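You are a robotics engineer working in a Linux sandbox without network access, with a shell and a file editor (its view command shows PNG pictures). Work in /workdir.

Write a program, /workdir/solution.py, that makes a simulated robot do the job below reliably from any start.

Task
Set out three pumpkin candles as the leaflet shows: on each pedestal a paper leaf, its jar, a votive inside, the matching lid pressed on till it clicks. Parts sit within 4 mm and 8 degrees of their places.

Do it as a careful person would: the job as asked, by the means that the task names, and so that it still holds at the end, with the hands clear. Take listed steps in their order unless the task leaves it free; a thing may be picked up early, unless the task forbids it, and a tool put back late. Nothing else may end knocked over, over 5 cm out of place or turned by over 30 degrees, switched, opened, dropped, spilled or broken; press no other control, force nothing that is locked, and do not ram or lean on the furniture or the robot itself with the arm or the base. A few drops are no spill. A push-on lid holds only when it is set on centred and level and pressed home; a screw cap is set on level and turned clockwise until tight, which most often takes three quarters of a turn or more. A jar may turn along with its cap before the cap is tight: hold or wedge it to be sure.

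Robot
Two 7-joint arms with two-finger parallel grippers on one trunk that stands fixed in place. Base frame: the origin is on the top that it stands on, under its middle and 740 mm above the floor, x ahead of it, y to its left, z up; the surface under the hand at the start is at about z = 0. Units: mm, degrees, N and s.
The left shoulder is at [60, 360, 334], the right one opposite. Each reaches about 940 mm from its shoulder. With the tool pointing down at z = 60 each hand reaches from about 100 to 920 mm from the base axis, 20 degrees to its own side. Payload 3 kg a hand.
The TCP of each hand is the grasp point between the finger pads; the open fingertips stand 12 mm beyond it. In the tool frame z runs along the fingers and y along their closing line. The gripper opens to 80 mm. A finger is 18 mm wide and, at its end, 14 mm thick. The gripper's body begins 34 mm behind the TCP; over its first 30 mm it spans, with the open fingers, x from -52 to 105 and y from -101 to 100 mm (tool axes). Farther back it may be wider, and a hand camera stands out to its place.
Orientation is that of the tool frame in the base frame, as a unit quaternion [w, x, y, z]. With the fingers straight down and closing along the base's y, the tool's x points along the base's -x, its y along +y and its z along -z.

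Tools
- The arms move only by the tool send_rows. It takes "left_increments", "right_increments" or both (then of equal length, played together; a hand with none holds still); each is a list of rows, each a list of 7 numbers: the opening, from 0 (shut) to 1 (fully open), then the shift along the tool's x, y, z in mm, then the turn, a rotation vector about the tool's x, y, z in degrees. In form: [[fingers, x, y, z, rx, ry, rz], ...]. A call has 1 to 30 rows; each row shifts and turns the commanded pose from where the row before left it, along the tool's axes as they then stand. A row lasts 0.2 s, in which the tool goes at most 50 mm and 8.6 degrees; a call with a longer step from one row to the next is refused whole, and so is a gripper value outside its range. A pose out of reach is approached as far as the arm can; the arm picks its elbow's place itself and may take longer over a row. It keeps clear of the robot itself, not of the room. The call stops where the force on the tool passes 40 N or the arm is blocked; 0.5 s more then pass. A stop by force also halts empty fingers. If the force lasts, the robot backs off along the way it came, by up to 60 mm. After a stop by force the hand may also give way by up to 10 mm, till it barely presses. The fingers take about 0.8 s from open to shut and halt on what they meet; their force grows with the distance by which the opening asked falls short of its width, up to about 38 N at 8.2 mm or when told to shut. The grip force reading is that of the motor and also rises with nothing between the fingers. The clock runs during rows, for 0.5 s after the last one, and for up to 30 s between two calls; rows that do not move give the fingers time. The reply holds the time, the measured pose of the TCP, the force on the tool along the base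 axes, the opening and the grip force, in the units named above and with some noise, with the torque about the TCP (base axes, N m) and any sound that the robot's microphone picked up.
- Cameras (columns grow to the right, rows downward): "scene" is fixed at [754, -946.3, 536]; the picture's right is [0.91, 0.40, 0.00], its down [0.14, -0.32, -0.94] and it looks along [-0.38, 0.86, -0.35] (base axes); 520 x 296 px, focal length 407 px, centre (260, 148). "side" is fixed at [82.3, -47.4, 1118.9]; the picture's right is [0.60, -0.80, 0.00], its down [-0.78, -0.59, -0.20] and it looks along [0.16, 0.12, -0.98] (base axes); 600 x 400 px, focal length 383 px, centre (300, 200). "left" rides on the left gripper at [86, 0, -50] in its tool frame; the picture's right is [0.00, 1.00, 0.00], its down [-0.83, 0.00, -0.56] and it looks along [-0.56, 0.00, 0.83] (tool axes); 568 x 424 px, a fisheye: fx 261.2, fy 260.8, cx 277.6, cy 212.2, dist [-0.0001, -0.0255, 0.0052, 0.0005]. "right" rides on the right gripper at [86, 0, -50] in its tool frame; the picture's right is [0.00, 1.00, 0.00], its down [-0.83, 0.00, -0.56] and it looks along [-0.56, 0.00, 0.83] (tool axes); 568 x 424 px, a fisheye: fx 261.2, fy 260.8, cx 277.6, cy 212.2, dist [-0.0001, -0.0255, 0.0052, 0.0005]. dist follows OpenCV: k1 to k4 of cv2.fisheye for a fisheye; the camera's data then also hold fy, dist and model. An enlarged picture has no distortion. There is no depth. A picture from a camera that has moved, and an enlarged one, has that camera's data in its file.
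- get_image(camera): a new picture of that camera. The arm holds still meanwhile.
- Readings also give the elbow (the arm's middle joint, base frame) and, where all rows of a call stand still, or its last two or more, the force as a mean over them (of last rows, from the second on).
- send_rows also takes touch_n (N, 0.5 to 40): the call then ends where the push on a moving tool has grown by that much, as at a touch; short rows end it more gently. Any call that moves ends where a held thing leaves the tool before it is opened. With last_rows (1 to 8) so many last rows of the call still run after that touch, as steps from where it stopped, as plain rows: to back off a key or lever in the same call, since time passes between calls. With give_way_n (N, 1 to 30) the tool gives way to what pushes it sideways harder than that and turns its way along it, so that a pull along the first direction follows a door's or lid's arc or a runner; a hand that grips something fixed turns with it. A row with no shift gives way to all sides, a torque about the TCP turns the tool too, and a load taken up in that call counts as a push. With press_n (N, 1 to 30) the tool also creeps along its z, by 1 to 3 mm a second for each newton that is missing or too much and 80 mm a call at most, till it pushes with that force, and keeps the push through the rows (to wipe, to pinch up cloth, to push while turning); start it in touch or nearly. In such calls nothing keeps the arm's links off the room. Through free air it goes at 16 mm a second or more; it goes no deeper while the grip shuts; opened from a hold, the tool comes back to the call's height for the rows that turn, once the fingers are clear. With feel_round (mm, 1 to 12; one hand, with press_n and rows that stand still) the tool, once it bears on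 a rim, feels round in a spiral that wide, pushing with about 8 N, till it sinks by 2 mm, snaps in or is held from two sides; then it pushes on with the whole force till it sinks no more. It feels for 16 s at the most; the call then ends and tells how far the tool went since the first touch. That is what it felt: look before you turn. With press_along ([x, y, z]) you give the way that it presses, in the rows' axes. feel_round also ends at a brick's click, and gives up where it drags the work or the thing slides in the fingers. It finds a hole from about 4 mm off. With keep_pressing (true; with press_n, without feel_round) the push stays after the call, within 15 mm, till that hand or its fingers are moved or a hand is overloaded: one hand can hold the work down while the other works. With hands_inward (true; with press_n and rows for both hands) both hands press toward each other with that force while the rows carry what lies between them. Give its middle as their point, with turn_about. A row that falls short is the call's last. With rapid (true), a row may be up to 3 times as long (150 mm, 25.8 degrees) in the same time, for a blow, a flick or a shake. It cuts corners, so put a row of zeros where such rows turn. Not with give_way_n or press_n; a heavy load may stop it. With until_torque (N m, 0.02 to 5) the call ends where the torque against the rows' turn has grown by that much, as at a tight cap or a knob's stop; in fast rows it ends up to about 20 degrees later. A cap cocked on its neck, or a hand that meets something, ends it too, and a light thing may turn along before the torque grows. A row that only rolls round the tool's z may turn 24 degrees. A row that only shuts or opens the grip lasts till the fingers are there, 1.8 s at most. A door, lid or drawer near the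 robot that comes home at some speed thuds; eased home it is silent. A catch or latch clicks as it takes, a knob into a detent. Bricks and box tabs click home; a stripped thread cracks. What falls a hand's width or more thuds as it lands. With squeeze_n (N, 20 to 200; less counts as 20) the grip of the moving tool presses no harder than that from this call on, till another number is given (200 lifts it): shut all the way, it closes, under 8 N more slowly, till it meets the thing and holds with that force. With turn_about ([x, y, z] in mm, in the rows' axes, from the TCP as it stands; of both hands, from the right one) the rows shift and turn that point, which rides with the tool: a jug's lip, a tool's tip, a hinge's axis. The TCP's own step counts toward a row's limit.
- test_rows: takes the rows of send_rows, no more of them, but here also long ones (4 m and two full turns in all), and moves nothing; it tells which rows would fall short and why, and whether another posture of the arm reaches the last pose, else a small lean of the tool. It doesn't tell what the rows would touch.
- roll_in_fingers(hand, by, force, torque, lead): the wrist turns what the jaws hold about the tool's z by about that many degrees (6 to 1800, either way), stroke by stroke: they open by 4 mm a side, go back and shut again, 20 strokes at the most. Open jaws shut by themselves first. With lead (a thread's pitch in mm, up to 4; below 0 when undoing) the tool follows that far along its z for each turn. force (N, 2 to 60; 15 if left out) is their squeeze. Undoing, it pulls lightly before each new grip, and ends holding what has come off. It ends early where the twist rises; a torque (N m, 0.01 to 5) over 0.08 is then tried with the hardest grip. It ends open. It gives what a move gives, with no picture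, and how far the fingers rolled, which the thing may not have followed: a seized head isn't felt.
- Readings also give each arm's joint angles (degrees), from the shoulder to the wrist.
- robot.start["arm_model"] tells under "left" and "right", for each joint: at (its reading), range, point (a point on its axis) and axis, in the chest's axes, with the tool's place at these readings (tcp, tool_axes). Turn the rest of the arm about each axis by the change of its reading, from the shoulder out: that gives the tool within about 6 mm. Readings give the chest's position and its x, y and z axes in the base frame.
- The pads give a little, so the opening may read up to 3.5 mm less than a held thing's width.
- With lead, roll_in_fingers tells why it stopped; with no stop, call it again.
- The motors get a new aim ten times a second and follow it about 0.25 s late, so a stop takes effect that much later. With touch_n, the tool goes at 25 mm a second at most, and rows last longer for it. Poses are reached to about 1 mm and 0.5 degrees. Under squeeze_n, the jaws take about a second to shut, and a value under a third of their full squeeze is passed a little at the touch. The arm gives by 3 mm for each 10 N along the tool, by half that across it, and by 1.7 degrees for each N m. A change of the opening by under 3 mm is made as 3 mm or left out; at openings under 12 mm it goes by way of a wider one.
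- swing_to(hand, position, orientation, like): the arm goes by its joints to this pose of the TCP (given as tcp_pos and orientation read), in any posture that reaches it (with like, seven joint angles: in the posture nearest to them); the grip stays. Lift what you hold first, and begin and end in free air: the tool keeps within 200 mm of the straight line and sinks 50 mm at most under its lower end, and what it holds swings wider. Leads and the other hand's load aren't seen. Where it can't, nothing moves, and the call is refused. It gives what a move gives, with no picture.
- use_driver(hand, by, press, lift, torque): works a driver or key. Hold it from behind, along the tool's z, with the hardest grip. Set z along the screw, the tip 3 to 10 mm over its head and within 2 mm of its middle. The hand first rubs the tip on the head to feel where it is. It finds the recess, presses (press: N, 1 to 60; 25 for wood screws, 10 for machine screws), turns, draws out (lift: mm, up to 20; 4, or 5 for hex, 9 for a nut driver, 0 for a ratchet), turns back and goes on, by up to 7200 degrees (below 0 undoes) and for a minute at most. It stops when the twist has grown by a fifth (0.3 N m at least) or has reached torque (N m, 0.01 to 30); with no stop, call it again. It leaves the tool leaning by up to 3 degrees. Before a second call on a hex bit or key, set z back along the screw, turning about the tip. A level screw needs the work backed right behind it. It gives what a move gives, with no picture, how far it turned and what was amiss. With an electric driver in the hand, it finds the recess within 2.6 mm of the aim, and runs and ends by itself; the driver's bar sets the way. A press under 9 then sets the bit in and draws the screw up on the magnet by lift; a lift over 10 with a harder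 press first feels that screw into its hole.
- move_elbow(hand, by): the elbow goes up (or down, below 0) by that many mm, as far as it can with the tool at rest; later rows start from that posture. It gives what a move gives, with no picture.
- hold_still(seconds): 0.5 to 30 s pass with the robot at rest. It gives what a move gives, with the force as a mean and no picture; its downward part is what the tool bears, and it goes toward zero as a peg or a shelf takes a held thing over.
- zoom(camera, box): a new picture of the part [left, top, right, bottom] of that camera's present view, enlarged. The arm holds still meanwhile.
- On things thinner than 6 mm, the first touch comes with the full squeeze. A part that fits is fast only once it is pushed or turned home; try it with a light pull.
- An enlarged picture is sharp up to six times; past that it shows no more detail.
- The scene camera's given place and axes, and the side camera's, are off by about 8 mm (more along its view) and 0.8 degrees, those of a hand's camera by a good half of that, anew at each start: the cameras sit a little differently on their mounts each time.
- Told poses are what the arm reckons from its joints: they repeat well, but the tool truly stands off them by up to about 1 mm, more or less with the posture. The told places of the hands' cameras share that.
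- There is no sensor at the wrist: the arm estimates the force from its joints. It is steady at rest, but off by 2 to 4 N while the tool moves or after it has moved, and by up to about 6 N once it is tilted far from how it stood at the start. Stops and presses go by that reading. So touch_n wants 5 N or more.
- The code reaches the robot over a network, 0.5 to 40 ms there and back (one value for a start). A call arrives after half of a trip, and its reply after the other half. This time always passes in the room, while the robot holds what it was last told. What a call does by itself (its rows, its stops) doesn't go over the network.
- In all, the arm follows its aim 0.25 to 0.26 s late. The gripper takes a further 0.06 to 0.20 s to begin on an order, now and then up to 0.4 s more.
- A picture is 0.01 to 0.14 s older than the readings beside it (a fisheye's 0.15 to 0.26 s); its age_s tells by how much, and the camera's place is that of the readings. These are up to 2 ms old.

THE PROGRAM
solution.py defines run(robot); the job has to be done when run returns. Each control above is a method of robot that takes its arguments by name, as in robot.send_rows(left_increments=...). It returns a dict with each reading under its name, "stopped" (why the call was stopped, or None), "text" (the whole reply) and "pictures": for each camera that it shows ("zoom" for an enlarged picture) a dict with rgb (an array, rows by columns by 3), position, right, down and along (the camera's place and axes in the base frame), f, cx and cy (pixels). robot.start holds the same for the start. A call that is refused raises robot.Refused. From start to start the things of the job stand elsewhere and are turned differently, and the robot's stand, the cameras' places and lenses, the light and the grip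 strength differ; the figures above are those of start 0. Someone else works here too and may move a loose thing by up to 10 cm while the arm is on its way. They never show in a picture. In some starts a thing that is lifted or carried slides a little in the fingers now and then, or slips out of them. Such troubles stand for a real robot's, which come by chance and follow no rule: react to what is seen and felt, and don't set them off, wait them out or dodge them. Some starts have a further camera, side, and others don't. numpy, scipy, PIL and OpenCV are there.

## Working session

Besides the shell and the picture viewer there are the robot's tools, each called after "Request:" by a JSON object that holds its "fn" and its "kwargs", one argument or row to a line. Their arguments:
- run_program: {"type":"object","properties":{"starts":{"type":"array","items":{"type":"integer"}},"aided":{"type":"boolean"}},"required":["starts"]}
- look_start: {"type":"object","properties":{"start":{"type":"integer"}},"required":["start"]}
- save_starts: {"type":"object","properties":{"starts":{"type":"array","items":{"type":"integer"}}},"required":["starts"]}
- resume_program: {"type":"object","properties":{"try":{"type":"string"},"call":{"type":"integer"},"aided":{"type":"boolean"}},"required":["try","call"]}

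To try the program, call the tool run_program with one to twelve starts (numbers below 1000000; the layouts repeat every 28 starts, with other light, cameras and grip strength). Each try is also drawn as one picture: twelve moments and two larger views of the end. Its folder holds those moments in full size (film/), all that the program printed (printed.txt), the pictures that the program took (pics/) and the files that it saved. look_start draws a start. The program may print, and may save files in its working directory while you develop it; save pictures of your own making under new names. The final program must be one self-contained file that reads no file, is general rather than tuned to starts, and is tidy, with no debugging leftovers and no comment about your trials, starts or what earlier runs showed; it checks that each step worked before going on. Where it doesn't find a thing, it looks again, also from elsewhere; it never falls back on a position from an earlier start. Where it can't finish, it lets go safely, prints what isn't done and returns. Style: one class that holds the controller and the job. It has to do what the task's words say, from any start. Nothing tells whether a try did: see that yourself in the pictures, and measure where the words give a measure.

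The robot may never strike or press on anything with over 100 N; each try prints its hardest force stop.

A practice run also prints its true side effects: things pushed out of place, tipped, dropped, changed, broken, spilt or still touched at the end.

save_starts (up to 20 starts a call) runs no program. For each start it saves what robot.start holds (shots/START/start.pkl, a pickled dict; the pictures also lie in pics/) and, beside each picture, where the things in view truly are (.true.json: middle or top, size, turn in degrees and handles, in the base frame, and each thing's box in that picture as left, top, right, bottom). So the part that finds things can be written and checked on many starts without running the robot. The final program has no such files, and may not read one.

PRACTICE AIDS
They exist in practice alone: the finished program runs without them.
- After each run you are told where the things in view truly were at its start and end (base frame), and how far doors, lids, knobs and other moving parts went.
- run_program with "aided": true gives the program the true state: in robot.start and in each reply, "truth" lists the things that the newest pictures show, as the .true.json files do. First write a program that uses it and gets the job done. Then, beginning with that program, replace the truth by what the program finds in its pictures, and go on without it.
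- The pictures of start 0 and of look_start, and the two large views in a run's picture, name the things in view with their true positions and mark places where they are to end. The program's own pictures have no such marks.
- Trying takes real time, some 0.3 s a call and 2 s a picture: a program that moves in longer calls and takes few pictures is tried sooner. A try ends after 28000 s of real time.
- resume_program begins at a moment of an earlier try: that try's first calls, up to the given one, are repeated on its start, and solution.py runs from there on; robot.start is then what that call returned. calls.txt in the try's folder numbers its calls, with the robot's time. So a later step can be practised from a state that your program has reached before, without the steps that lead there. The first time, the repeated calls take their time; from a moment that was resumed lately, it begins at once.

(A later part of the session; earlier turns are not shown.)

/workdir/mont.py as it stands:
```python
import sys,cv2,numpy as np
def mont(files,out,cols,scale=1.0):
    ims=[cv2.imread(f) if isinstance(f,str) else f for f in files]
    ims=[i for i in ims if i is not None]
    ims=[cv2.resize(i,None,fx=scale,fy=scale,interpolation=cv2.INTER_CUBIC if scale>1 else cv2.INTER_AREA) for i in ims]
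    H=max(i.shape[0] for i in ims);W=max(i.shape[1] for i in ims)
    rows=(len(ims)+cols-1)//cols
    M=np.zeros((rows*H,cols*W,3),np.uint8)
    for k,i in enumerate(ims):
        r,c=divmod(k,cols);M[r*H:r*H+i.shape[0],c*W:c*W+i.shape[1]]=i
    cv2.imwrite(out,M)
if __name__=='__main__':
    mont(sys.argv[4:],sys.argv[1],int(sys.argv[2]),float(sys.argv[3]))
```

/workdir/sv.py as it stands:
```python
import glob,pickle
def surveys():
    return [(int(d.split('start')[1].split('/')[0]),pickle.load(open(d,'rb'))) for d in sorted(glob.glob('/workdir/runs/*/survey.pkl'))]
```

View /workdir/v/a.png

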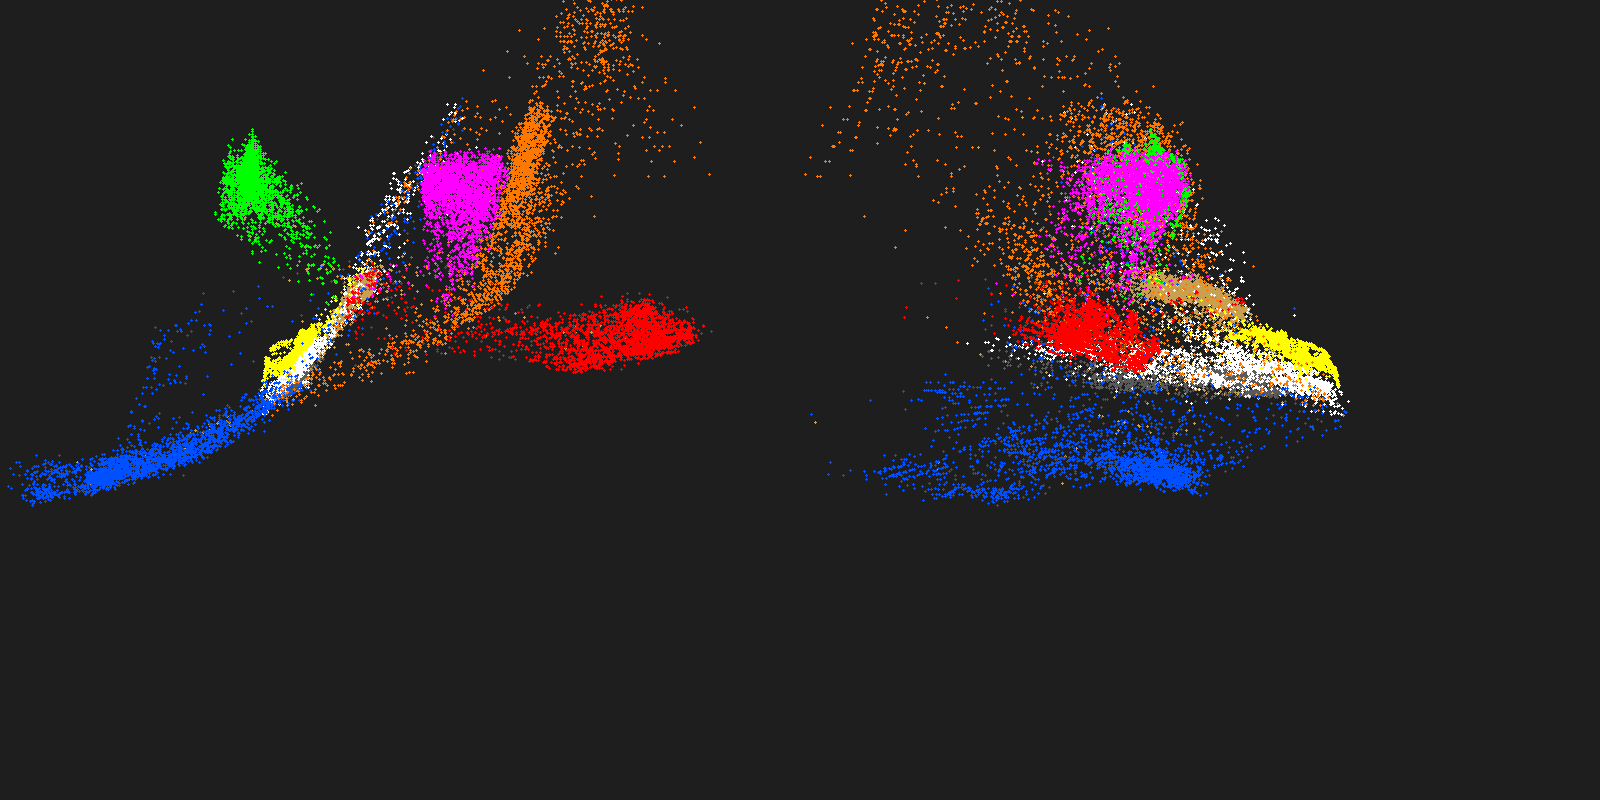

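```bash
cd /workdir && cat > m_col2.py <<'EOF'
from vis import *
from sv import *
from mont import mont
def feat(rgb):
    l=np.log(cv2.GaussianBlur(rgb,(0,0),1.0).astype(np.float32)+8)
    return np.dstack([l[...,0]-l[...,1],l[...,1]-l[...,2],l.mean(2)])
def show(rgb,ref=None):
    F=feat(rgb);ref=np.median(F.reshape(-1,3),0) if ref is None else ref
    F=F-ref
    return [rgb[:,:,::-1].copy()]+[cv2.cvtColor(np.clip(128+F[...,k]*g,0,255).astype(np.uint8),cv2.COLOR_GRAY2BGR) for k,g in((0,700),(1,400))]
ims=[]
S=surveys()
for s,d in S[1::2][:7]:
    z=[z for z in d['zooms'] if 'votive' in z[1]['name']];z=min(z,key=lambda z:z[2][0]);ims+=show(z[3]['rgb'])
    z=[z for z in d['zooms'] if 'white' in z[1]['name']][s%2];ims+=show(z[3]['rgb'])
mont(ims,'v/a.png',6,0.42)
ims=[]
for s,d in (S[12],S[1],S[6]):ims+=show(d['left']['rgb'],np.array([.19,.33,0]))
mont(ims,'v/b.png',3,0.9)
EOF
python m_col2.py
```

```text
(no output)
```

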